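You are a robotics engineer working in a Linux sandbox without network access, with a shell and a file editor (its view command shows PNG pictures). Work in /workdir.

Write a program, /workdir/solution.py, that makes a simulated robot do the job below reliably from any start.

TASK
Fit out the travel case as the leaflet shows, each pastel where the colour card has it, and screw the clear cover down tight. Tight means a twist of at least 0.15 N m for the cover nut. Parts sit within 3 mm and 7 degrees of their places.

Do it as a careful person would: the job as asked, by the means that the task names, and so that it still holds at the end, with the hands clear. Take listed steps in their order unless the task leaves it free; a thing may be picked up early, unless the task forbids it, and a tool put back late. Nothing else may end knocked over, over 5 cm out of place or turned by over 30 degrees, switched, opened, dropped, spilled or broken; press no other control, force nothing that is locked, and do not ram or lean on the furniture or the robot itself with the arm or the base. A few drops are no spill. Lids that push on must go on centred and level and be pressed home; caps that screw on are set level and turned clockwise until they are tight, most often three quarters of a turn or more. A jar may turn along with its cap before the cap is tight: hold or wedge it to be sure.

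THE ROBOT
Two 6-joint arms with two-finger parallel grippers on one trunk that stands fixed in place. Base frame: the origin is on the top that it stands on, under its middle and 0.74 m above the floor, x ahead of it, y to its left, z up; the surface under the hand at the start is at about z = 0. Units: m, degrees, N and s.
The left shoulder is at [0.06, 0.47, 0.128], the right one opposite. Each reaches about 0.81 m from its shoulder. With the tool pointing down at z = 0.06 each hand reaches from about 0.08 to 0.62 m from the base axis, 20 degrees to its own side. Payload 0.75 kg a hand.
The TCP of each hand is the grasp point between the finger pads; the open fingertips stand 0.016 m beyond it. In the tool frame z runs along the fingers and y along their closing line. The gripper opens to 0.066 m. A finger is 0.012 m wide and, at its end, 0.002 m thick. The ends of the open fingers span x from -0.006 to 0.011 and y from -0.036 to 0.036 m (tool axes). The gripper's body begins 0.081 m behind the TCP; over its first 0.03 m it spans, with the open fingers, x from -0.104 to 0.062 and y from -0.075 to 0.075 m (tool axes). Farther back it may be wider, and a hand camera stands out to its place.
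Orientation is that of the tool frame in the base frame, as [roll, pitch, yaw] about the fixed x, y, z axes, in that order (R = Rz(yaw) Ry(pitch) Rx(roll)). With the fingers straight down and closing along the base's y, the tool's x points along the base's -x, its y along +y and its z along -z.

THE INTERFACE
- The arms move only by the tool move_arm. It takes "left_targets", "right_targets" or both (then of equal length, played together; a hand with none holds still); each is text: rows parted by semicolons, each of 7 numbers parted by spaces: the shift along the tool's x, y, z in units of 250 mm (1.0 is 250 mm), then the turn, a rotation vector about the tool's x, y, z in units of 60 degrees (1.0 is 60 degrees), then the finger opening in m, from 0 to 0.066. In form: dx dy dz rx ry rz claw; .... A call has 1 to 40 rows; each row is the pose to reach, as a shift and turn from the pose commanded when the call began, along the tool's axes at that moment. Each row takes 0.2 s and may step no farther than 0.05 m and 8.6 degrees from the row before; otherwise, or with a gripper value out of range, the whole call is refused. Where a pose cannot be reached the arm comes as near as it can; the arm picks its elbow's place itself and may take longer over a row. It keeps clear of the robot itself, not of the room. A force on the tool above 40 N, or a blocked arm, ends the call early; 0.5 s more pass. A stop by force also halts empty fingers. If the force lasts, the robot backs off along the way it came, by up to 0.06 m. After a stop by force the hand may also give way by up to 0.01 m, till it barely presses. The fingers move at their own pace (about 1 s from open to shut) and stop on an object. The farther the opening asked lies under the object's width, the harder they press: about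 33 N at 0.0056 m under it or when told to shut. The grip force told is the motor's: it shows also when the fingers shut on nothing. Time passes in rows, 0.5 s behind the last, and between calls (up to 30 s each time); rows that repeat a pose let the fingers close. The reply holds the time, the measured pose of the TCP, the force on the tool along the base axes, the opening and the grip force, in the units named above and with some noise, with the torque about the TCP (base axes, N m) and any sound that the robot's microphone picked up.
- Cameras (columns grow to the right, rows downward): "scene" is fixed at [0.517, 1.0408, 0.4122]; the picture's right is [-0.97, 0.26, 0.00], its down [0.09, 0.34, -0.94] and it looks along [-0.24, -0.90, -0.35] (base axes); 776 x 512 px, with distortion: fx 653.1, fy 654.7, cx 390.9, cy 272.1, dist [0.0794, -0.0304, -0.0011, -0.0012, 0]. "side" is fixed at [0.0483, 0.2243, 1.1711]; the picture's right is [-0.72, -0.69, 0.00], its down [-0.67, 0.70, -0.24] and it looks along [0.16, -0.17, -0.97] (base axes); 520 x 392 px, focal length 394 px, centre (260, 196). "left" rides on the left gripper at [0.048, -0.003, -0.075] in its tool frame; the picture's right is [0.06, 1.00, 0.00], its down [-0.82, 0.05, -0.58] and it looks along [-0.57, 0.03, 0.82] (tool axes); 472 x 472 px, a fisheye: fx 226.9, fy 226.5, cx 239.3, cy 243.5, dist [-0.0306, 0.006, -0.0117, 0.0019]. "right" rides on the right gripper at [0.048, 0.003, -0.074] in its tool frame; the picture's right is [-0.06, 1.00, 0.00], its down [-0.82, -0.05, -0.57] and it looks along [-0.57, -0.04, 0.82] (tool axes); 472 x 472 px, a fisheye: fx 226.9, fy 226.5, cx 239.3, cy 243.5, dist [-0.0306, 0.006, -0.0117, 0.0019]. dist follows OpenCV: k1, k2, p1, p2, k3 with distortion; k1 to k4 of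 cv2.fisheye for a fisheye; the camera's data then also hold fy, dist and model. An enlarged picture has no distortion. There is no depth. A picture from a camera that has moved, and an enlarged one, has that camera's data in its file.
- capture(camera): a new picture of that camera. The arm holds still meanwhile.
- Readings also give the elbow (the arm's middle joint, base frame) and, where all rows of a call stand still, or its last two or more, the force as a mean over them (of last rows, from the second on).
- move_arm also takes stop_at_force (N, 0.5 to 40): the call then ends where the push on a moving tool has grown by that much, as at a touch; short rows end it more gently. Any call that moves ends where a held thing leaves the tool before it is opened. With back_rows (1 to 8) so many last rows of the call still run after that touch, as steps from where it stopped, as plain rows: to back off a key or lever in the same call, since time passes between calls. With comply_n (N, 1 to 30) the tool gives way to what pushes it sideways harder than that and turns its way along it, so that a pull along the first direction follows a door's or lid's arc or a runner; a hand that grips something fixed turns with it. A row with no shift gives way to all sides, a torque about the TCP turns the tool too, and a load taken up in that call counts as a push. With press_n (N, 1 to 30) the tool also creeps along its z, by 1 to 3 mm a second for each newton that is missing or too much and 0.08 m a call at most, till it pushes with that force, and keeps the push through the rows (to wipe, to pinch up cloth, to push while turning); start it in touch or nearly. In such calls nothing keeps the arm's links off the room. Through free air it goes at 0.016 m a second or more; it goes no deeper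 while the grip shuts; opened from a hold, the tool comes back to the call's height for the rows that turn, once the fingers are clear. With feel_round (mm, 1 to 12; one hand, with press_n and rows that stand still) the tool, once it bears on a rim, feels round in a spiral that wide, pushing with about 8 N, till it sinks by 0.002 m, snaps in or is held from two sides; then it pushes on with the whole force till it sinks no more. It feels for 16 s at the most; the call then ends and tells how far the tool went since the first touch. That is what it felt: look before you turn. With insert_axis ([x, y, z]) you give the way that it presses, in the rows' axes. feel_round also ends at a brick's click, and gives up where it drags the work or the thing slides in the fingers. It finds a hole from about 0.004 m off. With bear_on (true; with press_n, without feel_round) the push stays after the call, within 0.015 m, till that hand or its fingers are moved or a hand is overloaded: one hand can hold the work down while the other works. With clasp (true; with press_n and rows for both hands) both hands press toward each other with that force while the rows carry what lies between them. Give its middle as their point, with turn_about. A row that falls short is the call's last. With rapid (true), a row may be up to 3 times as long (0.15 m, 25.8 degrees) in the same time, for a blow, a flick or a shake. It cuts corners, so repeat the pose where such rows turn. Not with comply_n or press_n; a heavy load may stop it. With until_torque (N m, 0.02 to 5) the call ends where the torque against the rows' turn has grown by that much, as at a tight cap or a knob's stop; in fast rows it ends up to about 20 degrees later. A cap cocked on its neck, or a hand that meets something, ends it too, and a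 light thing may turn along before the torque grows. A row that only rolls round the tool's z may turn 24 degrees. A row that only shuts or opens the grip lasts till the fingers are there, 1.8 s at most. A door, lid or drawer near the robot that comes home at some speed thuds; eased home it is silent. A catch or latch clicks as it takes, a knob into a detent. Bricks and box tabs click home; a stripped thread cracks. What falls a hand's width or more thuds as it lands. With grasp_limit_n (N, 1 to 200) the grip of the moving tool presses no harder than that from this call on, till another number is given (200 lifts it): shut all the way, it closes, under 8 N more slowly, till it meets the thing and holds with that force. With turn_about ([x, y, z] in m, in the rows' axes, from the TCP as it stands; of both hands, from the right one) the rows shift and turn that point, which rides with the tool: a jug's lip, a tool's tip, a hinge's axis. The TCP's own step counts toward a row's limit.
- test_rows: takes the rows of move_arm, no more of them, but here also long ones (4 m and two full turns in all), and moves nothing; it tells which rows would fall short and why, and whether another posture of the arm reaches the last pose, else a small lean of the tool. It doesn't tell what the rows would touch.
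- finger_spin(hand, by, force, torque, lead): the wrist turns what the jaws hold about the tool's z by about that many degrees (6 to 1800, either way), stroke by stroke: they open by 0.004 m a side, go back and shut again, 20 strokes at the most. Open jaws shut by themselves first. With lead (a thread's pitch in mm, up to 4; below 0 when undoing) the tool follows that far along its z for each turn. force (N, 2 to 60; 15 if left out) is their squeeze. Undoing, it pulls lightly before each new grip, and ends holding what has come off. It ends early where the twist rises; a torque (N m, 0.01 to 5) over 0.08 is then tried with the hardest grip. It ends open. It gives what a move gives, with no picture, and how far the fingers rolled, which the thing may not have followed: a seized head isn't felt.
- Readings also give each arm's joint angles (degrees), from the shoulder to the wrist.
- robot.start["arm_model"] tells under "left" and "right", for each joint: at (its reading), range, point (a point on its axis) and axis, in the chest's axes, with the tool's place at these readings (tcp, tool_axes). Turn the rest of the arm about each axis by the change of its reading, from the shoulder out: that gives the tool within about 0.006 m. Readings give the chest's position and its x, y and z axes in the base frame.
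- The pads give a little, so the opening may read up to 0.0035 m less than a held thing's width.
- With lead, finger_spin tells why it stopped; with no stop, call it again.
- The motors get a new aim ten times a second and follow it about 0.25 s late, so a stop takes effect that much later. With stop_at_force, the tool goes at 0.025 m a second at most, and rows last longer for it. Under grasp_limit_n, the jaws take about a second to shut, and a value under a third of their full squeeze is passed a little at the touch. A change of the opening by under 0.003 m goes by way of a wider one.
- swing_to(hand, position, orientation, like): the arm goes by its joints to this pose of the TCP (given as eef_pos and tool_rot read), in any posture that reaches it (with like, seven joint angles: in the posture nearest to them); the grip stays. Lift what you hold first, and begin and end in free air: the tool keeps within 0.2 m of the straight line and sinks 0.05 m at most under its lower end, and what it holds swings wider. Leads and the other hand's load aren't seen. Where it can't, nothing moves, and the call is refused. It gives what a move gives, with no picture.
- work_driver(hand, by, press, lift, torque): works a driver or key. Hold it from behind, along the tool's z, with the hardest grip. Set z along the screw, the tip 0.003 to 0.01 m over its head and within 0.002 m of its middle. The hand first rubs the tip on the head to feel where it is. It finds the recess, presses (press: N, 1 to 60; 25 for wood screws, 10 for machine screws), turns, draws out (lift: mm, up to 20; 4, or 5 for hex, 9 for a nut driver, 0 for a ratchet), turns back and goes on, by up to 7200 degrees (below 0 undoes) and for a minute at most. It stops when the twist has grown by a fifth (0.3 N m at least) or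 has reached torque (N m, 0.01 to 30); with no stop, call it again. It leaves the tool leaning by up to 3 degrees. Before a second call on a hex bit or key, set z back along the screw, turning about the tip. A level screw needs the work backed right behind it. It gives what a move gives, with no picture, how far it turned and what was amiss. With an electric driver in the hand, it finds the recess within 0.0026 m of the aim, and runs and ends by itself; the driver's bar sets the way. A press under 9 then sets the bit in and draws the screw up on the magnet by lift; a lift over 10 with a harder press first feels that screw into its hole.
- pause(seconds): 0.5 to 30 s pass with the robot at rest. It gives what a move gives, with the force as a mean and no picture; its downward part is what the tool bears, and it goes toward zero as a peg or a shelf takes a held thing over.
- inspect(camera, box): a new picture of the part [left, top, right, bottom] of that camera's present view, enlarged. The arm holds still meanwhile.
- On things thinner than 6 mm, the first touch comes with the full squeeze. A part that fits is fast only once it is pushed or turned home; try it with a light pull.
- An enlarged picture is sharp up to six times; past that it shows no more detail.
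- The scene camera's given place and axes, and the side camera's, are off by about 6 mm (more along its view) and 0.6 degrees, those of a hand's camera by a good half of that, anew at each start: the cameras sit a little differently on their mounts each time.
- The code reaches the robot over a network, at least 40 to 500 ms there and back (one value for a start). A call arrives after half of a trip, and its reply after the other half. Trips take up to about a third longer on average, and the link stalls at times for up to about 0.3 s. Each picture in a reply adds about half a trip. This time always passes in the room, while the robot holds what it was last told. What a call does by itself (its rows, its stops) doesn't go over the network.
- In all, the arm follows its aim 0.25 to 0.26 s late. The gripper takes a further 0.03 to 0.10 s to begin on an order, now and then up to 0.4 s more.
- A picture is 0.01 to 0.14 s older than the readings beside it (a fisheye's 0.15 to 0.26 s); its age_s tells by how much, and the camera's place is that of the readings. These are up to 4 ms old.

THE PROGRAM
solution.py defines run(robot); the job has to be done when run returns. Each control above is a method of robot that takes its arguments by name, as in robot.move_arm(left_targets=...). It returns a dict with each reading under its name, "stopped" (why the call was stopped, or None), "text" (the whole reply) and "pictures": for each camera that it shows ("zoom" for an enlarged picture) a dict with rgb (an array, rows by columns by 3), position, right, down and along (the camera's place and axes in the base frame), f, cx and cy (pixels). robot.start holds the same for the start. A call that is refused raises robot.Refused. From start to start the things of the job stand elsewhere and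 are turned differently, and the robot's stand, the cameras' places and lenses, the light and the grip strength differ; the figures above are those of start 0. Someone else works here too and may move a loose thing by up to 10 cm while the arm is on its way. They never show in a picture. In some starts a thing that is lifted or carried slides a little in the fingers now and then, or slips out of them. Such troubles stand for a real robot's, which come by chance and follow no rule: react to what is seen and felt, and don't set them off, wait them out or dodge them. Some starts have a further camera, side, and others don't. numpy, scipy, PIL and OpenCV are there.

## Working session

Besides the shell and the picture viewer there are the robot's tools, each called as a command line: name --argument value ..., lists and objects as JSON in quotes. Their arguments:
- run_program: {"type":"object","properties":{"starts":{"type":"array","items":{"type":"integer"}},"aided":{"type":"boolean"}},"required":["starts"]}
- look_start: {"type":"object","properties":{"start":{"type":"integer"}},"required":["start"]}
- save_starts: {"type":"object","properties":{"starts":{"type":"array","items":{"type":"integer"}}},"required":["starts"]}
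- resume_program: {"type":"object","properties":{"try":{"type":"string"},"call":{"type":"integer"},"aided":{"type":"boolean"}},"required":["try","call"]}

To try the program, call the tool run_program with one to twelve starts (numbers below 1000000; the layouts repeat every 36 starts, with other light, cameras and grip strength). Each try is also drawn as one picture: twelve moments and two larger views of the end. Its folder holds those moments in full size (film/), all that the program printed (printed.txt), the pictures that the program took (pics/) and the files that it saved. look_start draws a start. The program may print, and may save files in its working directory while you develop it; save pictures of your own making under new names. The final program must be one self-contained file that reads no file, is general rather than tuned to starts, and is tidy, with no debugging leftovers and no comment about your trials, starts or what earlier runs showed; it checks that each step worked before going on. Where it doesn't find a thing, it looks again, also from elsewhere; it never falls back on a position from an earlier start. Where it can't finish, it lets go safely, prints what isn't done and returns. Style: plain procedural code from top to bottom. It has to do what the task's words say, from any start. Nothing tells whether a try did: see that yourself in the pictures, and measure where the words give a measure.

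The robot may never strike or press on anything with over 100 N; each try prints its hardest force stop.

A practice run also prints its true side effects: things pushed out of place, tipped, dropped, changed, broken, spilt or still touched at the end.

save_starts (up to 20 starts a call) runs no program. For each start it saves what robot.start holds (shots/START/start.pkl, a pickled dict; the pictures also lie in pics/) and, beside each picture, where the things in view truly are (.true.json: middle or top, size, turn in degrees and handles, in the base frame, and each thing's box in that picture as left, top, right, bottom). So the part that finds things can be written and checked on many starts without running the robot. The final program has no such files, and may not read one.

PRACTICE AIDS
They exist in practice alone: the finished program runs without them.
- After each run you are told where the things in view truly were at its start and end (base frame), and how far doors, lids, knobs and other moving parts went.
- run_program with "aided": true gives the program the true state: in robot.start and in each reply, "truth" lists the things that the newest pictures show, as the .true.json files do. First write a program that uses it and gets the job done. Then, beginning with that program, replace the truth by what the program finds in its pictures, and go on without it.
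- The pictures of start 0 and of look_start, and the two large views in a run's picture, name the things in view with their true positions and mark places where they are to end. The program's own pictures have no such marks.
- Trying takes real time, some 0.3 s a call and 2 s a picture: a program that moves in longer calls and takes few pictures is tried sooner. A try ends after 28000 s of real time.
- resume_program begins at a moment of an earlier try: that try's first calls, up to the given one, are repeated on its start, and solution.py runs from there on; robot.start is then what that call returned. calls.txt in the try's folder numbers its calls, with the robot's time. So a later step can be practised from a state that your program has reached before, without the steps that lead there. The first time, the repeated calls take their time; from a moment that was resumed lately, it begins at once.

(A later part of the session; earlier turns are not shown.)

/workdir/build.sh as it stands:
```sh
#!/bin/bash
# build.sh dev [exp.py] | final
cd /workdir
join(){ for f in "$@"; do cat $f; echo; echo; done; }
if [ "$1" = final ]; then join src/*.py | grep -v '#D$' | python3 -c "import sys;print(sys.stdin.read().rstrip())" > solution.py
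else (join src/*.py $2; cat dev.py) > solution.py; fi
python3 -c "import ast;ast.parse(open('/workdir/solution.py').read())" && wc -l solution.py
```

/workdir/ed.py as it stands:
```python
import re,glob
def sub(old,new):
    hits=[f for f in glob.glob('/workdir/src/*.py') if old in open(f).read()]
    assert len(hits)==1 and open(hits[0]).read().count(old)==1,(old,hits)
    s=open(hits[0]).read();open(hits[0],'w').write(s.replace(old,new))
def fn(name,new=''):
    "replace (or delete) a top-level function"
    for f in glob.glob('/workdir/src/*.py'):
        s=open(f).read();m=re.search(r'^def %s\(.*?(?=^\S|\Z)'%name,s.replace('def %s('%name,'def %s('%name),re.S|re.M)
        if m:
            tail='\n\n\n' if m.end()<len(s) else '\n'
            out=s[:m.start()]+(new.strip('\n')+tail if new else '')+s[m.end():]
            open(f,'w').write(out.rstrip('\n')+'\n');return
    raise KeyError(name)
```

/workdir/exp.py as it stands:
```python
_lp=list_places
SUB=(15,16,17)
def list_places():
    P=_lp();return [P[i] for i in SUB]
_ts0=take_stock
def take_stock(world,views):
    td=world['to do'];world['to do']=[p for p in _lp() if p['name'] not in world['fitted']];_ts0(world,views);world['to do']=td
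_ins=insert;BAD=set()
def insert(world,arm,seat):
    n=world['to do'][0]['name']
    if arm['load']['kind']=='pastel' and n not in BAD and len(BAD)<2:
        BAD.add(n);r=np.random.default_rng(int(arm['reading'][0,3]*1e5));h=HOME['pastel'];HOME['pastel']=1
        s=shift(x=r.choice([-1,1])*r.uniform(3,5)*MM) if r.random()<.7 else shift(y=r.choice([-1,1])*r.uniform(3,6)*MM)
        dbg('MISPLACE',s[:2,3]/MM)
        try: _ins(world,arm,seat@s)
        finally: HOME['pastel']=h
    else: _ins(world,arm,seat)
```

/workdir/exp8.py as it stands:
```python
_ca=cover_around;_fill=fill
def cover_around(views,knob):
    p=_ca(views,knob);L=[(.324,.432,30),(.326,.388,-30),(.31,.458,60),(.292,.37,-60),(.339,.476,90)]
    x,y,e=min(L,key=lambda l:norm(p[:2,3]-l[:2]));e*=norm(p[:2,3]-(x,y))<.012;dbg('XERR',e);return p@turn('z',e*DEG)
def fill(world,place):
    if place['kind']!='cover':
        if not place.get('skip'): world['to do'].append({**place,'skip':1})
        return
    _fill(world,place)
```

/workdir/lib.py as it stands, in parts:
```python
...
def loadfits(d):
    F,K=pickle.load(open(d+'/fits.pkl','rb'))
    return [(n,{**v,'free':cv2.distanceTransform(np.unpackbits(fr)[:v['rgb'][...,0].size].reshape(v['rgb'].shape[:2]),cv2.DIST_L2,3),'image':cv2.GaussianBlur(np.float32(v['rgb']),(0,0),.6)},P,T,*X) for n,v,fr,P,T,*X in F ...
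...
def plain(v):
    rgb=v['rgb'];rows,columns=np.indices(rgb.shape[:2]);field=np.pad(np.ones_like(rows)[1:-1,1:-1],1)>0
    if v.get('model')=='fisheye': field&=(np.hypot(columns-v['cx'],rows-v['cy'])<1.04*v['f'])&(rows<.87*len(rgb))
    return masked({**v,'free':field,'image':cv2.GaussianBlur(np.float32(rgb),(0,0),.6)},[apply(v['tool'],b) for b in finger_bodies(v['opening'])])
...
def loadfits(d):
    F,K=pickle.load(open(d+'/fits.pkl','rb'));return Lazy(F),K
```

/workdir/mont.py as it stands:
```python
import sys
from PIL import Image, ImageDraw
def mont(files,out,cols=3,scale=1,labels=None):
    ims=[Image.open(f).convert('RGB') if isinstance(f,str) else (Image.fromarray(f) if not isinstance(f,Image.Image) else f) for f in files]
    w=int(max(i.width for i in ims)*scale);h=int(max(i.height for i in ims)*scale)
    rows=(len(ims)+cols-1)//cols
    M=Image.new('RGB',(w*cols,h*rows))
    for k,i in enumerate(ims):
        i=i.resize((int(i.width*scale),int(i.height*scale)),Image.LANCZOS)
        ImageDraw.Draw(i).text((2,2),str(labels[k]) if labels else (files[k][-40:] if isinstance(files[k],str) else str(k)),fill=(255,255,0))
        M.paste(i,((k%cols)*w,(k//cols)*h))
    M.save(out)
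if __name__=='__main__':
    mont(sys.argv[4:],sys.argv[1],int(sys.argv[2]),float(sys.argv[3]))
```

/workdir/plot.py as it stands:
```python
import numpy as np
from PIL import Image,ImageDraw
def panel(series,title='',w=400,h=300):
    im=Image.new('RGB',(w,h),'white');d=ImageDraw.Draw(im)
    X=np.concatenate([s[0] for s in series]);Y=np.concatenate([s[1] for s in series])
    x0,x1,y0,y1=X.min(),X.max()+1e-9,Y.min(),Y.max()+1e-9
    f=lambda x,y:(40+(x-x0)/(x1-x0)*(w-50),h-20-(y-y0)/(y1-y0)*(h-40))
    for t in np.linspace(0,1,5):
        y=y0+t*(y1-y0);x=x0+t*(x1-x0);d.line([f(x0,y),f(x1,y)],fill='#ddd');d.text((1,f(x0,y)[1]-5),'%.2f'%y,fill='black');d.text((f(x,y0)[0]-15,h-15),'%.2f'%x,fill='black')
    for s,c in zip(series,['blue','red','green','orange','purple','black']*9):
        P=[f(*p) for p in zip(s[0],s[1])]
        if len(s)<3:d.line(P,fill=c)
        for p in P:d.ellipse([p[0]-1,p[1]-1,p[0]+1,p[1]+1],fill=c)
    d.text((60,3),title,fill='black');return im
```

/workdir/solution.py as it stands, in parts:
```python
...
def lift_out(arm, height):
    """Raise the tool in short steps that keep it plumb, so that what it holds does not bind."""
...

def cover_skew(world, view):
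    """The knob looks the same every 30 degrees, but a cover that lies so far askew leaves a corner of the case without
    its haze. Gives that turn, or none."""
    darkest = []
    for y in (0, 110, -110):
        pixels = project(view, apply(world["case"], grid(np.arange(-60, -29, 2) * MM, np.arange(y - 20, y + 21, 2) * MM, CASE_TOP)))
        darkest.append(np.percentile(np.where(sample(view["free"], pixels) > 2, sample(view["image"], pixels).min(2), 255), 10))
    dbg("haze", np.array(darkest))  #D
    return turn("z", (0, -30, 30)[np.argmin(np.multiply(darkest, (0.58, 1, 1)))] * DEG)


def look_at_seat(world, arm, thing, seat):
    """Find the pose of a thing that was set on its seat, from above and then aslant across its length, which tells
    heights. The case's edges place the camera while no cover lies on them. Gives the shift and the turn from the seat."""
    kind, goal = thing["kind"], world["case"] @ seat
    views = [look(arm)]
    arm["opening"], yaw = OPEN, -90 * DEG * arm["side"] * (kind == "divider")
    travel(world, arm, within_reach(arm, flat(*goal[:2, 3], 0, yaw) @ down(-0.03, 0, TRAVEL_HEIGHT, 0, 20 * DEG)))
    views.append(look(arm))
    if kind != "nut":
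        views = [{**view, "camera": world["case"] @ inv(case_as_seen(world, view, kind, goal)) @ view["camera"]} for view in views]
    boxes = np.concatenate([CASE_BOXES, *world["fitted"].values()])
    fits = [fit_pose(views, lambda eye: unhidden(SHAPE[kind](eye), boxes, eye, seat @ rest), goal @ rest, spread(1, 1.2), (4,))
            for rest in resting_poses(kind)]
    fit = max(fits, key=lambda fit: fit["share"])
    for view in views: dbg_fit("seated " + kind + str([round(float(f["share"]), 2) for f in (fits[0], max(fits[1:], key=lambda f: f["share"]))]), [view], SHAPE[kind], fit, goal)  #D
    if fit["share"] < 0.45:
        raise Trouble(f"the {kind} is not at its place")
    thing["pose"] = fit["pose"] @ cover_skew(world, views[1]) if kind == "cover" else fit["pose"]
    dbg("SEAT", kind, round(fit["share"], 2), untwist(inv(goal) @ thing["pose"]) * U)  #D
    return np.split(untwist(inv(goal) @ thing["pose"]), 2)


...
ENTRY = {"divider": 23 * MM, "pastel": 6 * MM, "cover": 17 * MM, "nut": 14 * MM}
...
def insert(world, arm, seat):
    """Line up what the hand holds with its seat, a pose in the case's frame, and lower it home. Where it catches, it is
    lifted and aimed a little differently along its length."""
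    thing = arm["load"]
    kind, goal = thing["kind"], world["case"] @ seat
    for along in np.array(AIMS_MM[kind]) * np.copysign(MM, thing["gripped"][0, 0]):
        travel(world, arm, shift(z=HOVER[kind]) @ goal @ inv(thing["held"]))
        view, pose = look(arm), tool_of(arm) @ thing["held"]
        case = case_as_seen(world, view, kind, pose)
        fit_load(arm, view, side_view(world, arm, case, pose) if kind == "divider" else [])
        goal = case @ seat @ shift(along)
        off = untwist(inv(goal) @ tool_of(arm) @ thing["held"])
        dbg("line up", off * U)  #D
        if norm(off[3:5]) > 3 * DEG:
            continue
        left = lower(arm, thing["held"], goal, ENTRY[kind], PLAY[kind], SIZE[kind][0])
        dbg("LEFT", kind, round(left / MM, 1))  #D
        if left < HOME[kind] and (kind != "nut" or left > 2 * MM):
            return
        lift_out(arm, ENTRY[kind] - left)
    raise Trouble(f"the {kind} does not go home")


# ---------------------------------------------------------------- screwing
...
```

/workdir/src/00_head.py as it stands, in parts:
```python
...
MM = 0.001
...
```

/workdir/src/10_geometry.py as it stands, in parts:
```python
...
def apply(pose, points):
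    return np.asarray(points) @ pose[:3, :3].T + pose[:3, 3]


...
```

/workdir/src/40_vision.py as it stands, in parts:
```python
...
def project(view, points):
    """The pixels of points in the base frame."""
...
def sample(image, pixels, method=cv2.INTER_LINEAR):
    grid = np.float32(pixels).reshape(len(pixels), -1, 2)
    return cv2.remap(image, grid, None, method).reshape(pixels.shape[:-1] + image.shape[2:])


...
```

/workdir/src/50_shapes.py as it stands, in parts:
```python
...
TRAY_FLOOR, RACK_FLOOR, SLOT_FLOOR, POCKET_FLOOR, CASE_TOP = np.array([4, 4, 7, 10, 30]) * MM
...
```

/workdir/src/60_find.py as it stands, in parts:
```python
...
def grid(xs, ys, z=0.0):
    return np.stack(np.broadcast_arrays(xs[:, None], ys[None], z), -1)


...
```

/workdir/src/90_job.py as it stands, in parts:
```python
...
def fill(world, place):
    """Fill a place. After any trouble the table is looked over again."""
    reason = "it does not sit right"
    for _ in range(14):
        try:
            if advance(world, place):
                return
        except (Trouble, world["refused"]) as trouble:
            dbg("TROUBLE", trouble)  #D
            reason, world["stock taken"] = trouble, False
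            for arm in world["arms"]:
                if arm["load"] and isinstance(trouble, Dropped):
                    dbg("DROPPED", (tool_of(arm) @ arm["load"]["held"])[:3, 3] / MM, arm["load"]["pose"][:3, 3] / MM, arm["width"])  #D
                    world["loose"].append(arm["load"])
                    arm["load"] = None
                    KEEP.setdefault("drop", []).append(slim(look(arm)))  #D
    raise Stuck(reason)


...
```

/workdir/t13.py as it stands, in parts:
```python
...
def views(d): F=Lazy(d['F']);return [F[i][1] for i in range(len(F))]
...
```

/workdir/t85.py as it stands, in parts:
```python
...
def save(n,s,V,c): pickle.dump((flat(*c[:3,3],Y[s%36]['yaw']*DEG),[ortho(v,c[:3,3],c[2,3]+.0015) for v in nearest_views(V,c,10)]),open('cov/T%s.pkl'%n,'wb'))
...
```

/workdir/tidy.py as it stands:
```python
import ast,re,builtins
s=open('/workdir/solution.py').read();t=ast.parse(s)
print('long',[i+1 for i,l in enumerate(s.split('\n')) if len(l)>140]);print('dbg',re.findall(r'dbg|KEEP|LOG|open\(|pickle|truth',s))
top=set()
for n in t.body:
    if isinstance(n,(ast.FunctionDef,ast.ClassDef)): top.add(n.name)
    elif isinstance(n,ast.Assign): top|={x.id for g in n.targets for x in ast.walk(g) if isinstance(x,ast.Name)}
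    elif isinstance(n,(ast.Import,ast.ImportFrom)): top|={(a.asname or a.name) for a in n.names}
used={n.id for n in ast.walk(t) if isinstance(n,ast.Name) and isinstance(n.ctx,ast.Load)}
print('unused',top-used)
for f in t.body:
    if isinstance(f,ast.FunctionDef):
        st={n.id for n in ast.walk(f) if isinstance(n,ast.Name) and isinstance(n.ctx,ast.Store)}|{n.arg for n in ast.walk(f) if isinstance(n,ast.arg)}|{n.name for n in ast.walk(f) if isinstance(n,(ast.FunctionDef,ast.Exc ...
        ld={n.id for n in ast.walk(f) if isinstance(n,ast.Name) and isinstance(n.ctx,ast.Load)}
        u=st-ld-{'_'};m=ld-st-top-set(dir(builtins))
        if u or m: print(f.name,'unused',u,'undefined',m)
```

```bash
cd /workdir; cat src/00_head.py src/10_geometry.py src/20_arm.py src/30_motion.py
```

```text
"""Fit out the travel case: three dividers, twelve pastels, the clear cover and its two nuts.

The hand cameras find everything by fitting the edges of known shapes. Each arm is calibrated against the case, and
each part is lined up with its place in a picture that shows both. Lengths are in m, poses are 4 x 4 matrices.
"""
import itertools

import cv2
import numpy as np
from numpy.linalg import inv, norm
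from scipy import ndimage
from scipy.optimize import least_squares, linear_sum_assignment, minimize
from scipy.spatial.transform import Rotation

MM = 0.001
DEG = np.pi / 180


class Trouble(Exception):
    """A step did not work as planned."""


class Dropped(Trouble):
    """What a hand held is gone."""


class Stuck(Exception):
    """Trying again would not help."""
# ---------------------------------------------------------------- geometry

def shift(x=0.0, y=0.0, z=0.0):
    pose = np.eye(4)
    pose[:3, 3] = x, y, z
    return pose


def turn(axis, angle):
    """A turn about the x, y or z axis, in radians."""
    i, j = {"x": (1, 2), "y": (2, 0), "z": (0, 1)}[axis]
    pose = np.eye(4)
    pose[i, i] = pose[j, j] = np.cos(angle)
    pose[j, i] = np.sin(angle)
    pose[i, j] = -pose[j, i]
    return pose


def flat(x, y, z=0.0, yaw=0.0):
    return shift(x, y, z) @ turn("z", yaw)


def down(x, y, z, yaw=0.0, lean=0.0):
    """A tool pose with the fingers down. The camera looks toward yaw, and lean tips the fingers that way too."""
    return flat(x, y, z, yaw) @ turn("y", np.pi - lean)


def twist(six):
    pose = shift(*six[:3])
    pose[:3, :3] = cv2.Rodrigues(np.array(six[3:6], float))[0]
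    return pose


def untwist(pose):
    return np.r_[pose[:3, 3], Rotation.from_matrix(pose[:3, :3]).as_rotvec()]


def apply(pose, points):
    return np.asarray(points) @ pose[:3, :3].T + pose[:3, 3]


def yaw_of(pose):
    return np.arctan2(pose[1, 0], pose[0, 0])


def level(pose, z):
    return flat(pose[0, 3], pose[1, 3], z, yaw_of(pose))


def apart(a, b):
    """The level distance between two poses."""
    return norm(a[:2, 3] - b[:2, 3])


def spread(millimetres, degrees):
    """How uncertain a pose is along and about its three axes."""
    return np.r_[np.ones(3) * millimetres * MM, np.ones(3) * degrees * DEG]
# ---------------------------------------------------------------- the arm as a model
# Joints, in radians: waist, shoulder (from upright), elbow, forearm roll, wrist pitch, tool roll.

UPPER_ARM, FOREARM, HAND = 0.3059, 0.3, 0.19975


def tool_pose(arm, q):
    return (shift(*arm["shoulder"]) @ turn("z", q[0]) @ turn("y", q[1]) @ shift(z=UPPER_ARM) @ turn("y", q[2])
            @ shift(z=FOREARM) @ turn("z", q[3]) @ turn("y", q[4]) @ turn("z", q[5]) @ shift(z=HAND))


def joints(arm, pose):
    x, y, z = pose[:3, 3] - HAND * pose[:3, 2] - arm["shoulder"]
    elbow = np.arccos(np.clip((x * x + y * y + z * z - UPPER_ARM ** 2 - FOREARM ** 2) / (2 * UPPER_ARM * FOREARM), -1, 1))
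    waist = np.arctan2(y, x)
    shoulder = np.arctan2(np.hypot(x, y), z) - np.arctan2(FOREARM * np.sin(elbow), UPPER_ARM + FOREARM * np.cos(elbow))
    wrist = turn("y", -shoulder - elbow) @ turn("z", -waist) @ pose
    return np.array([waist, shoulder, elbow, np.arctan2(wrist[1, 2], wrist[0, 2]),
                     np.arccos(np.clip(wrist[2, 2], -1, 1)), np.arctan2(wrist[2, 1], -wrist[2, 0])])


def loads(q):
    """The weight on each joint, as a share of that with the arm stretched out."""
    upper, fore, hand = np.sin([q[1], q[1] + q[2], q[1] + q[2] + q[4]])
    return np.array([0, 0.55 * upper + 0.38 * fore + 0.07 * hand, 0.85 * fore + 0.15 * hand, 0, hand, 0])


def true_pose(arm, reading):
    """Where the tool really is when the motors read this pose."""
    q = joints(arm, reading)
    errors = arm["errors"]
    return shift(*errors[12:15]) @ tool_pose(arm, q + errors[:6] + errors[6:12] * loads(q))


def reading_for(arm, pose):
    """What the motors read when the tool really is at this pose."""
    errors = arm["errors"]
    q = joints(arm, shift(*-errors[12:15]) @ pose) - errors[:6]
    return tool_pose(arm, q - errors[6:12] * loads(q))


def camera_mount(arm):
    return twist(arm["errors"][15:]) @ arm["mount"]


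def new_arm(name, robot):
    """Its errors are six joint offsets, six bends under load, the shift of its base and six of the camera's mount."""
    side = 1 if name == "left" else -1
    return {"name": name, "side": side, "shoulder": np.array([0.06, 0.47 * side, 0.128]), "errors": np.zeros(21),
            "mount": flat(48 * MM, -3 * MM * side, -74.7 * MM, (90 - 3.43 * side) * DEG) @ turn("x", -35.1 * DEG),
            "sightings": [], "setbacks": [], "slack": np.zeros(6), "robot": robot, "opening": OPEN, "load": None, "in step": False}
# ---------------------------------------------------------------- moving

OPEN = 0.066
SAG = np.array([0, 1.65, 0.65, 0, 0, 0]) * DEG
STICTION = np.array([0.27, 0.55, 0.38, 0.05, 0.07, 0.27]) * DEG
TRAVEL_HEIGHT = 0.088


def note(arm, reply):
    name = arm["name"]
    arm["reading"] = shift(*reply[name + "_eef_pos"])
    arm["reading"][:3, :3] = Rotation.from_euler("xyz", reply[name + "_tool_rot"], degrees=True).as_matrix()
    arm["width"] = reply[name + "_grip_width"]
    arm["push"] = reply.get(name + "_mean force", reply[name + "_force"])[2]
    arm["twist"] = reply[name + "_torque"][2]
    return reply


def tool_of(arm):
    return true_pose(arm, arm["reading"])


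def slack_after(arm, command):
    """How far each joint trails through its stiction, once this command has followed the present one."""
    return np.clip(arm["slack"] + joints(arm, command) - joints(arm, arm["command"]), -STICTION, STICTION)


def send(arm, commands, **options):
    """Play commanded poses, and raise Trouble where the robot stops early or falls short."""
    for first in range(0, len(commands), 40):
        part = commands[first:first + 40]
        rows = [[*untwist(inv(arm["command"]) @ pose) / spread(250, 60), arm["opening"]] for pose in part]
        targets = {arm["name"] + "_targets": ";".join(" ".join(f"{value:.6f}" for value in row) for row in rows)}
        reply = note(arm, arm["robot"].move_arm(**targets, **options))
        for pose in part:
            arm["slack"], arm["command"] = slack_after(arm, pose), pose
        failure = reply["stopped"] or "the arm can't reach there" * ("out of reach" in reply["text"])
        if failure:
            arm["setbacks"].append(tool_of(arm))
            lose_step(arm)
        if arm["load"] and (arm["width"] < arm["load"]["grip"]["width"] / 2 or "left the tool" in failure):
            raise Dropped(f"the {arm['load']['kind']} slipped out of the fingers")
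        if failure:
            raise Trouble(failure)


def command_for(arm, q, slack):
    """The command that holds the joints at these readings."""
    return tool_pose(arm, q - SAG * loads(q) + slack)


def lose_step(arm):
    """Once the robot has moved by itself, its command is known only roughly till the next swing."""
    arm["slack"], arm["in step"] = np.zeros(6), False
    arm["command"] = command_for(arm, joints(arm, arm["reading"]), 0)


def swing(arm, pose):
    """Give the arm an absolute command, which the rows that follow build on."""
    command = command_for(arm, joints(arm, reading_for(arm, pose)), arm["slack"])
    angles = Rotation.from_matrix(command[:3, :3]).as_euler("xyz", degrees=True)
    reply = note(arm, arm["robot"].swing_to(hand=arm["name"], position=command[:3, 3].tolist(), orientation=angles.tolist()))
    arm["command"], arm["in step"] = command, not reply["stopped"]


def paced(path, step, degrees=7.0):
    """Poses along a path, a function on 0 to 1, that lie at most a step apart."""
    for count in itertools.count(1):
        poses = [path(k / count) for k in range(count + 1)]
        moves = (untwist(inv(a) @ b) for a, b in zip(poses, poses[1:]))
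        if all(norm(move[:3]) <= step and norm(move[3:]) <= degrees * DEG for move in moves):
            return poses[1:]


def straight(start, end, step, degrees=7.0):
    move = untwist(inv(start) @ end)
    return paced(lambda share: start @ twist(move * share), step, degrees)


def by_joints(arm, start, end, step):
    first, last = joints(arm, start), joints(arm, end)
    return paced(lambda share: tool_pose(arm, first + (last - first) * share), step)


def follow(arm, way):
    """Move the tool through these poses, with commands that allow for the sag and the stiction of each joint."""
    q, slack, commands = joints(arm, arm["reading"]), arm["slack"], [arm["command"]]
    unexplained = joints(arm, arm["command"]) - joints(arm, command_for(arm, q, slack))
    for pose in way:
        before, q = q, joints(arm, reading_for(arm, pose))
        slack = np.clip(slack + 8 * (q - before), -STICTION, STICTION)
        unexplained *= np.exp(-2 * norm(q - before))
        commands += straight(commands[-1], command_for(arm, q, slack + unexplained), 0.045, 8.3)
    send(arm, commands[1:] + commands[-1:] * 2)
    dbg("follow", len(way), (tool_of(arm) - way[-1])[:3, 3] / MM, untwist(inv(way[-1]) @ tool_of(arm))[3:] / DEG, unexplained / DEG)  #D


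def glide(arm, pose):
    follow(arm, straight(tool_of(arm), pose, 0.01))


def raised(pose, height=TRAVEL_HEIGHT):
    return shift(z=max(height - pose[2, 3], 0)) @ pose


def rise(arm):
    """Lift the tool straight up, and bring the arm in step there if that is needed."""
    if tool_of(arm)[2, 3] < TRAVEL_HEIGHT - 4 * MM:
        glide(arm, raised(tool_of(arm)))
    if not arm["in step"]:
        swing(arm, shift(z=10 * MM) @ tool_of(arm))


def nudge(arm, move, yaw=0.0):
    """Shift and turn the tool by a little, with a command that first takes up the stiction of each joint."""
    command = arm["command"]
    offset = joints(arm, arm["reading"]) - joints(arm, command) + arm["slack"]
    for _ in range(60):
        reached = tool_pose(arm, joints(arm, command) + offset - slack_after(arm, command))
        command = shift(*0.4 * (move - (reached - arm["reading"])[:3, 3])) @ command
        if yaw:
            command = command @ turn("z", -0.4 * (yaw - yaw_of(reached @ inv(arm["reading"]))))
    send(arm, straight(arm["command"], command, 4 * MM) + [command] * 2)


def steer(arm, goal):
    """Bring the tool back to the goal's position if it has wandered off."""
    for _ in range(3):
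        off = (goal - tool_of(arm))[:3, 3]
        if norm(off) > 1.5 * MM:
            nudge(arm, 0.7 * off)


def set_fingers(arm, opening, squeeze=200):
    arm["opening"] = opening
    send(arm, [arm["command"]] * 4, grasp_limit_n=squeeze)


def roll(arm, by, degrees, sink=0.0, **options):
    """Roll the wrist, so many degrees a row, while the tool sinks. Clockwise is positive."""
    commands = paced(lambda share: arm["command"] @ flat(0, 0, sink * share, by * share), 1, degrees)
    send(arm, commands + commands[-1:], **options)


def lift_out(arm, height):
    """Raise the tool in short steps that keep it plumb, so that what it holds does not bind."""
    goal = shift(z=1.5 * height) @ tool_of(arm)
    for _ in range(12):
        off = (goal - tool_of(arm))[:3, 3]
        if off[2] > 3 * MM:
            nudge(arm, np.r_[0.6 * off[:2], 4 * MM])


def lower(arm, held, goal, entry, play, length=0.0):
    """Lower what the tool holds (a pose in its frame) to the goal in short steps, steering all the way, till it is there
    or bears on something. For the last stretch, the entry, it has only so much play. Gives the height that is left."""
    free_push, wiggles = None, 0
    for _ in range(50):
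        part = tool_of(arm) @ held
        off, yaw = (goal - part)[:3, 3], yaw_of(goal @ inv(part))
        above_entry = -off[2] - entry
        held_back = apart(arm["command"], command_for(arm, joints(arm, arm["reading"]), arm["slack"]))
        dbg("  lower", off / MM, round(yaw / DEG, 2), arm["push"], round(above_entry / MM, 1), "HB", round(held_back / MM, 1))  #D
        if free_push is None or above_entry > 1.5 * MM:
            free_push = np.clip(arm["push"], 1.5, 6)
        if off[2] > -0.15 * play or held_back > 11 * MM:
            break
        if arm["push"] > free_push + 2.5:
            if off[2] > -2 * MM or wiggles == 2 or arm["push"] > 14:
                break
            wiggles += 1
            nudge(arm, np.r_[off[:2], 0])
            continue
        drop = min(max(1.5 * MM, play, 0.4 * above_entry), 0.5 * MM - off[2])
        if -0.5 * MM < above_entry < 2.5 * MM and np.hypot(norm(off[:2]), yaw * length / 2) > 0.7 * play:
            drop = 0.5 * MM
        elif above_entry < -2 * MM:
            drop = min(4 * MM, max(1.2 * MM, -0.6 * off[2]))
        gain = 0.8 if norm(off[:2]) > 1.2 * MM else 0.55
        nudge(arm, np.r_[gain * off[:2], -drop], 0.7 * yaw if abs(yaw) > 0.25 * DEG and above_entry > 0 else 0)
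    return -off[2]
```

```bash
cd /workdir; cat dev.py; cat > t60.py <<'E'
from lib import *
F,K=loadfits('runs/048_start41114')
print([(i,F.F[i][0][:14]) for i in range(len(F))][-60:]); print(K.keys())
E
python3 t60.py; cat src/40_vision.py
```

```text
import pickle, time, traceback
LOG=[];TXT=[];FITS=[];KEEP={}
np.set_printoptions(precision=2,suppress=True,linewidth=200)
U=np.array([1e3]*3+[180/np.pi]*3)
def dbg(*a): TXT.append('%d '%(len(LOG)-1)+' '.join(str(x) for x in a))
def dbg_fit(name,views,shape,fit,expected):
    dbg('fit#%d'%len(FITS),name,fit['count'],round(fit['share'],2),untwist(inv(expected)@fit['pose'])*U)
    v=views[-1]
    FITS.append((name,{k:x for k,x in v.items() if k in('rgb','f','fy','cx','cy','dist','model','camera','tool')},np.packbits(v['free']>0),apply(fit['pose'],shape(eye_in(v,fit['pose']))[:,:3]).astype(np.float32),fit['pose'],expected))
class Spy:
    def __init__(s,r): s.r=r;s.start=r.start;s.Refused=r.Refused;LOG.append(('start',{},r.start))
    def __getattr__(s,n):
        def f(**k):
            try: x=getattr(s.r,n)(**k)
            except s.Refused as e: LOG.append((n,k,str(e)));dbg('REFUSED',n,e);raise
            LOG.append((n,k,{a:b for a,b in x.items() if a!='pictures'}))
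            if x.get('stopped'): dbg('STOPPED',x['stopped'])
            for a in x:
                if 'sound' in a or 'hear' in a: dbg('SOUND',a,x[a])
            return x
        return f
_run=run
_ts=take_stock
def slim(v): return {**{k:x for k,x in v.items() if k not in('image','free','field','arm')},'hand':v['arm']['name']}
def take_stock(world,views):
    import copy
    KEEP.setdefault('stock',[]).append((copy.deepcopy({**world,'arms':[{**a,'robot':None} for a in world['arms']]}),[slim(v) for v in views]));_ts(world,views)
def run(robot):
    t=time.time()
    try: _run(Spy(robot))
    except Exception: dbg(traceback.format_exc());raise
    finally:
        dbg('real time',round(time.time()-t),'cpu',round(time.process_time()))
        pickle.dump(LOG,open('log.pkl','wb'));pickle.dump((FITS,KEEP),open('fits.pkl','wb'));open('dbg.txt','w').write('\n'.join(TXT)+'\n')
[(0, 'case'), (1, 'case'), (2, 'case'), (3, 'case'), (4, 'case'), (5, 'case'), (6, 'case'), (7, 'card'), (8, 'case'), (9, 'case'), (10, 'case'), (11, 'case'), (12, 'case'), (13, 'case'), (14, 'cover'), (15, 'case'), (16, 'held cover'), (17, 'case'), (18, 'held cover'), (19, 'case'), (20, 'held cover'), (21, 'case'), (22, 'held cover'), (23, 'case'), (24, 'held cover'), (25, 'case'), (26, 'held cover'), (27, 'held cover'), (28, 'cover'), (29, 'case'), (30, 'held cover'), (31, 'case'), (32, 'case'), (33, 'seated cover[0'), (34, 'seated cover[0')]
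dict_keys(['stock'])
# ---------------------------------------------------------------- fitting known shapes to pictures
# A view is a picture with its lens, its camera pose and, as "free", each pixel's distance from what hides the scene.
# Edges are rows of a point and its direction. Boxes are rows of x, x, y, y, z, z and a number for the material.

def project(view, points):
    """The pixels of points in the base frame."""
    x, y, z = np.moveaxis(apply(inv(view["camera"]), points), -1, 0)
    if view.get("model") == "fisheye":
        radius = np.hypot(x, y) + 1e-12
        angle = np.minimum(np.arctan2(radius, z), 1.45)
        scale = angle * np.polyval([*view["dist"][::-1], 1], angle ** 2) / radius
    else:
        scale = 1 / np.maximum(z, 1e-3)
    return np.stack([view["f"] * x * scale + view["cx"], view.get("fy", view["f"]) * y * scale + view["cy"]], -1) - 0.5


def sample(image, pixels, method=cv2.INTER_LINEAR):
    grid = np.float32(pixels).reshape(len(pixels), -1, 2)
    return cv2.remap(image, grid, None, method).reshape(pixels.shape[:-1] + image.shape[2:])


def masked(view, bodies):
    """The view without what lies behind these convex bodies, each given by points on its edges."""
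    free = np.uint8(view["free"] > 0)
    for points in bodies:
        pixels = project(view, points)
        cv2.fillConvexPoly(free, cv2.convexHull(np.int32(np.clip(pixels, -2e4, 2e4).round())), 0)
    return {**view, "free": cv2.distanceTransform(free, cv2.DIST_L2, 3)}


def line_edges(start, end, count):
    along = np.subtract(end, start)
    points = start + along * ((np.arange(count) + 0.5) / count)[:, None]
    return np.c_[points, np.tile(along / norm(along), (count, 1))]


def ring_edges(radius, z, count):
    angle = np.arange(count) * 2 * np.pi / count
    return np.c_[radius * np.cos(angle), radius * np.sin(angle), z + 0 * angle, -np.sin(angle), np.cos(angle), 0 * angle]


def box_edges(boxes, step, least=1):
    """The ridges of a body built of boxes, and the seams between its materials, lifted just off the surface."""
    low, high, material = boxes[:, 0:6:2], boxes[:, 1:6:2], boxes[:, 6]
    found = []
    for box, axis, first, second in itertools.product(boxes[material > 0], range(3), (0, 1), (0, 1)):
        start, end = (box[np.roll([side, first, second], axis) + [0, 2, 4]] for side in (0, 1))
        edges = line_edges(start, end, max(least, round(norm(end - start) / step)))
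        around = np.roll([[0, 1, 1], [0, 1, -1], [0, -1, -1], [0, -1, 1]], axis, 1) * 1e-6
        probes = edges[:, None, None, :3] + around[:, None]
        inside = ((probes > low) & (probes < high)).all(3)
        solid = inside.any(2)
        kinds = np.ma.array(material[inside.argmax(2)], mask=~solid)
        keep = (solid.sum(1) == 1) | (solid.sum(1) < 4) & np.ma.filled(kinds.min(1) != kinds.max(1), False)
        edges[:, :3] += ~solid @ around
        found.append(edges[keep])
    return np.concatenate(found)


def unhidden(edges, boxes, eye, pose=np.eye(4)):
    """The edges that no box hides from the eye. The pose is that of their frame in the boxes' frame."""
    points = apply(pose, edges[:, None, :3])
    ray = apply(pose, eye) - points + 1e-12
    near, far = (boxes[:, 0:6:2] - points) / ray, (boxes[:, 1:6:2] - points) / ray
    enter, leave = np.minimum(near, far).max(2), np.maximum(near, far).min(2)
    return edges[~((enter < leave) & (leave > 0) & (enter < 1)).any(1)]


def eye_in(view, pose):
    return (inv(pose) @ view["camera"])[:3, 3]


def edge_profiles(view, edges, pose, reach):
    """For each edge point in sight, the colour gradient across the edge at every half pixel within reach, and
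    how far the edge moves across itself as the pose changes."""
    pixels = project(view, apply(pose, edges[:, :3]))
    seen = sample(view["free"], pixels) > 2.5 if len(edges) else np.zeros(0, bool)
    if seen.sum() < 6:
        return np.zeros((0, 4 * reach + 1, 3)), np.zeros((0, 6))
    points, along, pixels = edges[seen, :3], edges[seen, 3:], pixels[seen]
    moved = (project(view, apply(pose, points[:, None] + 1e-5 * np.eye(3))) - pixels[:, None]) / 1e-5
    tangent = np.einsum("nk,nkj->nj", along, moved)
    tangent /= norm(tangent, axis=1)[:, None] + 1e-9
    normal = tangent[:, ::-1] * [-1, 1]
    by_shift = np.einsum("nkj,nj->nk", moved, normal)
    across = pixels[:, None] + normal[:, None] * np.arange(-reach - 0.5, reach + 0.6, 0.5)[:, None]
    colours = sum(sample(view["image"], across + side * tangent[:, None], cv2.INTER_CUBIC) for side in (-1.2, 0, 1.2)) / 3
    gradient = (colours[:, 2:] - colours[:, :-2]) * (sample(view["free"], across)[:, 1:-1, None] > 1.5)
    return gradient, np.c_[by_shift, np.cross(points, by_shift)]


def search_pose(views, shape, pose, doubt, reach):
    """The pose, within about the doubt, that lays most edges of the shape on edges of the pictures."""
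    profiles = [edge_profiles(view, shape(eye_in(view, pose)), pose, reach) for view in views]
    gradient, jacobian = (np.concatenate(part) for part in zip(*profiles))
    if not len(gradient):
        return pose
    skip = len(gradient) // 500 + 1
    strength, jacobian = norm(gradient[::skip], axis=2), jacobian[::skip] * doubt * 2
    strength = np.sqrt(strength + 4)
    strength -= strength.mean(1)[:, None]
    random = np.random.default_rng(0)
    stiffness = jacobian.T @ jacobian / len(jacobian)
    best = np.zeros((1, 6))
    for width in np.geomspace(1.5 * reach, 1, 6):
        scatter = inv(np.eye(6) + stiffness / width ** 2 * 3)
        tries = np.r_[best, best[random.integers(len(best), size=1200)] + random.multivariate_normal(np.zeros(6), scatter, 1200)]
        smooth = np.pad(ndimage.gaussian_filter1d(strength, width / 3, axis=1, mode="constant"), ((0, 0), (1, 1)))
        index = np.clip(np.rint(tries @ jacobian.T).astype(int) + 2 * reach + 1, 0, 4 * reach + 2)
        score = smooth[np.arange(len(smooth)), index].mean(1) - 0.01 * (tries ** 2).sum(1)
        best = tries[np.argsort(-score)[:40]]
    return pose @ twist(best[0] * doubt)


def fit_pose(views, shape, expected, doubt, searches=(), reaches=(3, 2, 2)):
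    """Fit a shape, a function from the eye's place to the edges seen from there. Gives the pose, its covariance, the
    number of edge points in sight and the share of them that the pictures confirm."""
    pose = expected
    for reach in searches:
        pose = search_pose(views, shape, pose, doubt, reach)
    shapes = [shape(eye_in(view, pose)) for view in views]
    for reach in reaches:
        profiles = [edge_profiles(view, edges, pose, reach) for view, edges in zip(views, shapes)]
        gradient, jacobian = (np.concatenate(part) for part in zip(*profiles))
        strength = norm(gradient, axis=2)
        before, here, after = strength[:, :-2], strength[:, 1:-1], strength[:, 2:]
        places = np.arange(-reach + 0.5, reach, 0.5)
        peaks = here * (here > before) * (here >= after)
        pick = np.arange(len(peaks)), (peaks * np.exp(-(places / reach) ** 2)).argmax(1)
        offset = (places + 0.25 * (before - after) / np.minimum(before - 2 * here + after, -1e-6))[pick]
        trust = np.clip((peaks[pick] - 1.5) / 8, 0, 1)
        offset = np.where(trust > 0, offset, reach)
        strayed, step = untwist(inv(expected) @ pose), np.zeros(6)
        for _ in range(6):
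            weight = trust / (1 + ((offset - jacobian @ step) / (reach / 4)) ** 2)
            covariance = inv(jacobian.T @ (jacobian * weight[:, None]) + np.diag(doubt ** -2))
            step = covariance @ (jacobian.T @ (weight * offset) - strayed / doubt ** 2)
        pose = pose @ twist(step)
    confirmed = (abs(offset - jacobian @ step) < 0.7) * np.minimum(4 * trust, 1)
    return {"pose": pose, "covariance": covariance, "count": len(offset), "share": confirmed.sum() / max(len(offset), 1)}
```

```bash
cd /workdir; cat > t60.py <<'E'
from lib import *
ims=[]
for d in sorted(glob.glob('runs/048_*')):
    F,K=loadfits(d)
    idx=[i for i in range(len(F)) if F.F[i][0]=='held cover' and F.F[i-1][0]=='case' and F.F[i-2][0]!='held cover']
    for i in idx[:5]:
        n,v,P,T,*X=F[i-1]
        v=plain({**v,'opening':.02})
        out=[]
        for y in (0,110,-110):
            px=project(v,apply(T,grid(np.arange(-60,-29,2)*MM,np.arange(y-20,y+21,2)*MM,CASE_TOP)))
            ok=sample(v['free'],px)>2
            out+=[np.percentile(np.where(ok,sample(v['image'],px).min(2),255),10),ok.mean()]
        print(d[-5:],i,np.array(out))
        if len(ims)<12 and i in idx[:3]: ims.append(v['rgb'])
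from PIL import Image
Image.fromarray(np.vstack([np.hstack(ims[k:k+4]) for k in (0,4,8)])).resize((1416,1062)).save('o.png')
E
python3 t60.py
```

```text
41001 16 [110.33   1.    21.38   0.97  98.73   1.  ]
41001 30 [102.59   1.    18.59   0.97  91.98   1.  ]
41001 44 [100.35   1.    16.7    0.98  89.8    1.  ]
41001 58 [104.47   1.    20.69   0.98  93.17   1.  ]
41001 72 [105.63   1.    20.9    0.96  93.68   1.  ]
41114 16 [64.03  1.   64.56  0.78  9.26  1.  ]
41114 30 [65.74  1.   66.71  0.8  61.32  1.  ]
41227 17 [60.99  1.   10.53  1.   64.41  1.  ]
41227 23 [66.4   1.   11.41  1.    7.32  1.  ]
41227 29 [62.98  1.   56.43  1.    4.9   1.  ]
41227 35 [73.14  1.   65.26  1.    8.6   1.  ]
41340 17 [82.2   1.   77.29  1.   14.56  0.75]
41340 25 [93.35  1.   87.22  0.98  8.32  1.  ]
41340 39 [96.71  1.   89.88  0.96 94.95  1.  ]
41453 16 [98.59  1.   22.57  1.   24.39  0.83]
41453 22 [90.92  1.   82.76  0.92 13.97  1.  ]
41453 28 [88.53  1.   81.09  0.92 13.81  1.  ]
```

```bash
cd /workdir; cat > e1.py <<'E'
from ed import *
sub('def cover_skew(world, view):','def cover_skew(view, case):')
sub('apply(world["case"], grid(np.arange(-60, -29, 2)','apply(case, grid(np.arange(-60, -29, 2)')
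sub('cover_skew(world, views[1])','cover_skew(views[1], world["case"])')
sub('''        lift_out(arm, ENTRY[kind] - left)
    raise''','''        lift_out(arm, ENTRY[kind] - left)
        if kind == "cover":
            thing.update({key: thing[key] @ cover_skew(view, case) for key in ("pose", "gripped", "held")})
    raise''')
E
python3 e1.py; cat > t60.py <<'E'
from lib import *
R=[]
for d in sorted(glob.glob('runs/03[5-9]_*')+glob.glob('runs/04[0-5]_*')):
    if not os.path.exists(d+'/fits.pkl'): continue
    F,K=loadfits(d)
    idx=[i for i in range(len(F)) if F.F[i][0]=='held cover' and F.F[i-1][0]=='case']
    for i in idx[:1]:
        n,v,P,T,*X=F[i-1]
        v=plain({**v,'opening':.02})
        out=[]
        for y in (0,110,-110):
            px=project(v,apply(T,grid(np.arange(-60,-29,2)*MM,np.arange(y-20,y+21,2)*MM,CASE_TOP)))
            ok=sample(v['free'],px)>2
            out+=[np.percentile(np.where(ok,sample(v['image'],px).min(2),255),10)]
        R.append(min(out[1:])/out[0])
print(np.sort(R))
E
python3 t60.py; sed -i 's/for _ in range(14):/for _ in range(14):/' src/90_job.py; ./build.sh dev exp8.py; sed -i 's/for _ in range(14):/for _ in range(4):/' solution.py
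```

```text
[0.84 0.88 0.91 0.91 0.92 0.92 0.92 0.92 0.92 0.92 0.92 0.92 0.92 0.93 0.93 0.93 0.93 0.93 0.94 0.94 0.94 0.94 0.94 0.94 0.94 0.94 0.94 0.94 0.94 0.94 0.95 0.95 0.95 0.95 0.95 0.95 0.95 0.95 0.95
 0.95 0.96 0.96 0.96 0.96 0.96 0.96 0.96 0.96 0.96 0.96 0.96 0.96 0.96 0.96 0.96 0.96 0.97 0.97 0.97 0.97 0.97 0.97 0.97 0.97 0.97 0.97 0.97 0.98 0.98 0.99 0.99 1.   1.01]
1769 solution.py
```

run_program --starts '[41001,41227,41453]'

```text
start 41001: the program ran to its end; ended at 196 s after 107 calls; force stops 0; side effects: none; picture: runs/049_start41001/film.png
truly, at the start (base frame, m): case divider middle [0.196, 0.1, 0.015], turned 0.0 degrees; case divider middle [0.23, 0.1, 0.015], turned 0.0 degrees; case divider middle [0.264, 0.1, 0.015], turned 0.0 degrees; yellow half stick middle [0.503, -0.091, 0.008], turned -7.0 degrees; orange half stick middle [0.49, -0.405, 0.008], turned -144.0 degrees; red half stick middle [0.504, -0.313, 0.008], turned -179.0 degrees; pink half stick middle [0.436, -0.081, 0.008], turned 180.0 degrees; purple half stick middle [0.126, -0.139, 0.008], turned 14.0 degrees; blue half stick middle [0.248, -0.37, 0.008], turned 18.0 degrees; teal half stick middle [0.051, -0.133, 0.008], turned 25.0 degrees; green half stick middle [0.411, -0.298, 0.012], turned 104.0 degrees; brown half stick middle [0.107, 0.03, 0.008], turned -87.0 degrees; white half stick middle [0.499, 0.123, 0.008], turned 84.0 degrees; grey half stick middle [0.303, -0.116, 0.012], turned 49.0 degrees; black half stick middle [0.322, -0.278, 0.012], turned -179.0 degrees; clear case cover middle [0.324, 0.432, 0.011], turned -159.0 degrees
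truly, at the end (base frame, m): case divider middle [0.196, 0.1, 0.015], turned 0.0 degrees; case divider middle [0.23, 0.1, 0.015], turned 0.0 degrees; case divider middle [0.264, 0.1, 0.015], turned 0.0 degrees; yellow half stick middle [0.503, -0.091, 0.008], turned -7.0 degrees; orange half stick middle [0.49, -0.405, 0.008], turned -144.0 degrees; red half stick middle [0.504, -0.313, 0.008], turned -179.0 degrees; pink half stick middle [0.436, -0.081, 0.008], turned 180.0 degrees; purple half stick middle [0.126, -0.139, 0.008], turned 14.0 degrees; blue half stick middle [0.248, -0.37, 0.008], turned 18.0 degrees; teal half stick middle [0.051, -0.133, 0.008], turned 25.0 degrees; green half stick middle [0.411, -0.298, 0.012], turned 104.0 degrees; brown half stick middle [0.107, 0.03, 0.008], turned -87.0 degrees; white half stick middle [0.499, 0.123, 0.008], turned 84.0 degrees; grey half stick middle [0.303, -0.116, 0.012], turned 49.0 degrees; black half stick middle [0.322, -0.278, 0.012], turned -179.0 degrees; clear case cover middle [0.385, 0.1, 0.041], turned -90.0 degrees

start 41227: the program ran to its end; ended at 353 s after 210 calls; force stops 0; side effects: none; picture: runs/049_start41227/film.png
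truly, at the start (base frame, m): case divider middle [0.196, 0.1, 0.015], turned 0.0 degrees; case divider middle [0.23, 0.1, 0.015], turned 0.0 degrees; case divider middle [0.264, 0.1, 0.015], turned 0.0 degrees; yellow half stick middle [0.276, -0.214, 0.012], turned -25.0 degrees; orange half stick middle [0.429, -0.399, 0.008], turned -158.0 degrees; red half stick middle [0.26, -0.396, 0.008], turned 71.0 degrees; pink half stick middle [0.549, -0.072, 0.008], turned 123.0 degrees; purple half stick middle [0.191, -0.026, 0.008], turned 55.0 degrees; blue half stick middle [0.103, -0.083, 0.008], turned 169.0 degrees; teal half stick middle [0.347, -0.2, 0.012], turned -178.0 degrees; green half stick middle [0.174, -0.106, 0.008], turned -102.0 degrees; brown half stick middle [0.096, -0.214, 0.008], turned 137.0 degrees; white half stick middle [0.465, -0.098, 0.008], turned -113.0 degrees; grey half stick middle [0.145, 0.254, 0.008], turned -156.0 degrees; black half stick middle [0.54, -0.305, 0.008], turned -167.0 degrees; clear case cover middle [0.31, 0.458, 0.011], turned 119.0 degrees
truly, at the end (base frame, m): case divider middle [0.196, 0.1, 0.015], turned 0.0 degrees; case divider middle [0.23, 0.1, 0.015], turned 0.0 degrees; case divider middle [0.264, 0.1, 0.015], turned 0.0 degrees; yellow half stick middle [0.276, -0.214, 0.012], turned -25.0 degrees; orange half stick middle [0.429, -0.399, 0.008], turned -158.0 degrees; red half stick middle [0.26, -0.396, 0.008], turned 71.0 degrees; pink half stick middle [0.549, -0.072, 0.008], turned 123.0 degrees; purple half stick middle [0.191, -0.026, 0.008], turned 55.0 degrees; blue half stick middle [0.103, -0.083, 0.008], turned 169.0 degrees; teal half stick middle [0.347, -0.2, 0.012],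 turned -178.0 degrees; green half stick middle [0.174, -0.106, 0.008], turned -102.0 degrees; brown half stick middle [0.096, -0.214, 0.008], turned 137.0 degrees; white half stick middle [0.465, -0.098, 0.008], turned -113.0 degrees; grey half stick middle [0.145, 0.254, 0.008], turned -156.0 degrees; black half stick middle [0.54, -0.305, 0.008], turned -167.0 degrees; clear case cover middle [0.385, 0.1, 0.041], turned 153.0 degrees
Stopped: the cover slipped out of the fingers. Not done: the cover, nut 1, nut 2, divider 1, divider 2, divider 3, pastel 1 of bay 1, pastel 2 of bay 1, pastel 3 of bay 1, pastel 1 of bay 2, pastel 2 of bay 2, pastel 3 of bay 2, pastel 1 of bay 3, pastel 2 of bay 3, pastel 3 of bay 3, pastel 1 of bay 4, pastel 2 of bay 4, pastel 3 of bay 4.

start 41453: the program ran to its end; ended at 326 s after 183 calls; force stops 0; side effects: none; picture: runs/049_start41453/film.png
truly, at the start (base frame, m): case divider middle [0.196, 0.1, 0.015], turned 0.0 degrees; case divider middle [0.23, 0.1, 0.015], turned 0.0 degrees; case divider middle [0.264, 0.1, 0.015], turned 0.0 degrees; yellow half stick middle [0.538, -0.082, 0.008], turned 32.0 degrees; orange half stick middle [0.195, -0.017, 0.008], turned 2.0 degrees; red half stick middle [0.062, -0.081, 0.008], turned 66.0 degrees; pink half stick middle [0.54, -0.143, 0.008], turned 0.0 degrees; purple half stick middle [0.556, -0.201, 0.008], turned 76.0 degrees; blue half stick middle [0.334, -0.078, 0.008], turned -8.0 degrees; teal half stick middle [0.549, -0.323, 0.008], turned -148.0 degrees; green half stick middle [0.287, -0.228, 0.012], turned 23.0 degrees; brown half stick middle [0.179, -0.301, 0.008], turned -26.0 degrees; white half stick middle [0.127,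 -0.245, 0.008], turned -152.0 degrees; grey half stick middle [0.41, -0.394, 0.008], turned -42.0 degrees; black half stick middle [0.478, -0.39, 0.008], turned -111.0 degrees; clear case cover middle [0.339, 0.476, 0.011], turned 106.0 degrees
truly, at the end (base frame, m): case divider middle [0.196, 0.1, 0.015], turned 0.0 degrees; case divider middle [0.23, 0.1, 0.015], turned 0.0 degrees; case divider middle [0.264, 0.1, 0.015], turned 0.0 degrees; yellow half stick middle [0.538, -0.082, 0.008], turned 32.0 degrees; orange half stick middle [0.195, -0.017, 0.008], turned 2.0 degrees; red half stick middle [0.062, -0.081, 0.008], turned 66.0 degrees; pink half stick middle [0.54, -0.143, 0.008], turned 0.0 degrees; purple half stick middle [0.556, -0.201, 0.008], turned 76.0 degrees; blue half stick middle [0.334, -0.078, 0.008], turned -8.0 degrees; teal half stick middle [0.549, -0.323, 0.008], turned -148.0 degrees; green half stick middle [0.287, -0.228, 0.012], turned 23.0 degrees; brown half stick middle [0.179, -0.301, 0.008], turned -26.0 degrees; white half stick middle [0.127, -0.245, 0.008], turned -152.0 degrees; grey half stick middle [0.41, -0.394, 0.008], turned -42.0 degrees; black half stick middle [0.478, -0.39, 0.008], turned -111.0 degrees; clear case cover middle [0.385, 0.1, 0.041], turned 90.0 degrees
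```

```bash
cd /workdir; for d in runs/049_*; do echo == $d; grep -a 'XERR\|haze\|SEAT\|LEFT\|TROUBLE\|DROPPED\|STOPPED' $d/dbg.txt | cut -c1-200 | head -30; done
```

```text
== runs/049_start41001
47 XERR 30
81 LEFT cover 16.9
81 haze [101.12  14.17  91.64]
81 haze [101.12  14.17  91.64]
81 haze [101.12  14.17  91.64]
100 LEFT cover 0.5
106 haze [ 97.15 100.85  82.97]
106 SEAT cover 0.92 [ 0.08 -0.14  0.02 -0.31  0.42 -0.08]
== runs/049_start41227
47 XERR 60
60 STOPPED stopped in row 8 (left hand): the held thing left the tool; the commanded pose is now the measured one
60 TROUBLE the cover slipped out of the fingers
60 DROPPED [328.4  461.15  18.14] [305.45 460.49  -0.36] 0.0
96 XERR 60
124 LEFT cover 1.1
129 haze [74.43 14.52  7.85]
129 SEAT cover 0.88 [ 3.52  2.03  0.04  0.32  0.42 29.94]
129 TROUBLE not seated
163 LEFT cover 1.0
168 haze [68.84 12.34  5.96]
168 SEAT cover 0.89 [-1.22  0.48  0.13  0.2  -0.31 30.02]
168 TROUBLE not seated
204 LEFT cover 3.9
209 haze [74.39 13.69  6.98]
209 SEAT cover 0.88 [-0.2  -0.15  0.19  0.41 -0.37 30.59]
209 TROUBLE not seated
== runs/049_start41453
47 XERR 90
76 LEFT cover 0.8
81 haze [83.03 15.53 11.24]
81 SEAT cover 0.93 [ 0.69  0.74  0.25  0.16 -0.31 29.97]
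81 TROUBLE not seated
115 LEFT cover 0.7
120 haze [82.31 14.99 11.62]
120 SEAT cover 0.89 [ 0.74  0.69  0.2   0.2   0.09 29.86]
120 TROUBLE not seated
161 LEFT cover 16.7
161 haze [88.09 80.59 13.58]
161 haze [88.09 80.59 13.58]
161 haze [88.09 80.59 13.58]
177 LEFT cover 0.5
182 haze [89.47 78.12 78.35]
182 SEAT cover 0.93 [-0.17  0.01  0.14  0.31  0.08  0.09]
```

```bash
cd /workdir; cat > e1.py <<'E'
from ed import *
sub('''            thing.update({key: thing[key] @ cover_skew(view, case) for key in ("pose", "gripped", "held")})
''','''            skew = cover_skew(view, case)
            thing.update({key: thing[key] @ skew for key in ("pose", "gripped", "held")})
''')
sub('''lifted and aimed a little differently along its length."""''','''lifted and aimed a little differently along its length, and a cover that hangs askew is turned."""''')
E
python3 e1.py; ./build.sh final; python3 tidy.py; cp -r src old/src_run050; cp solution.py old/solution_run050.py
```

```text
1689 solution.py
long []
dbg []
unused {'run'}
calibrate_mount unused {'eye'} undefined set()
find_boards unused {'eye'} undefined set()
```

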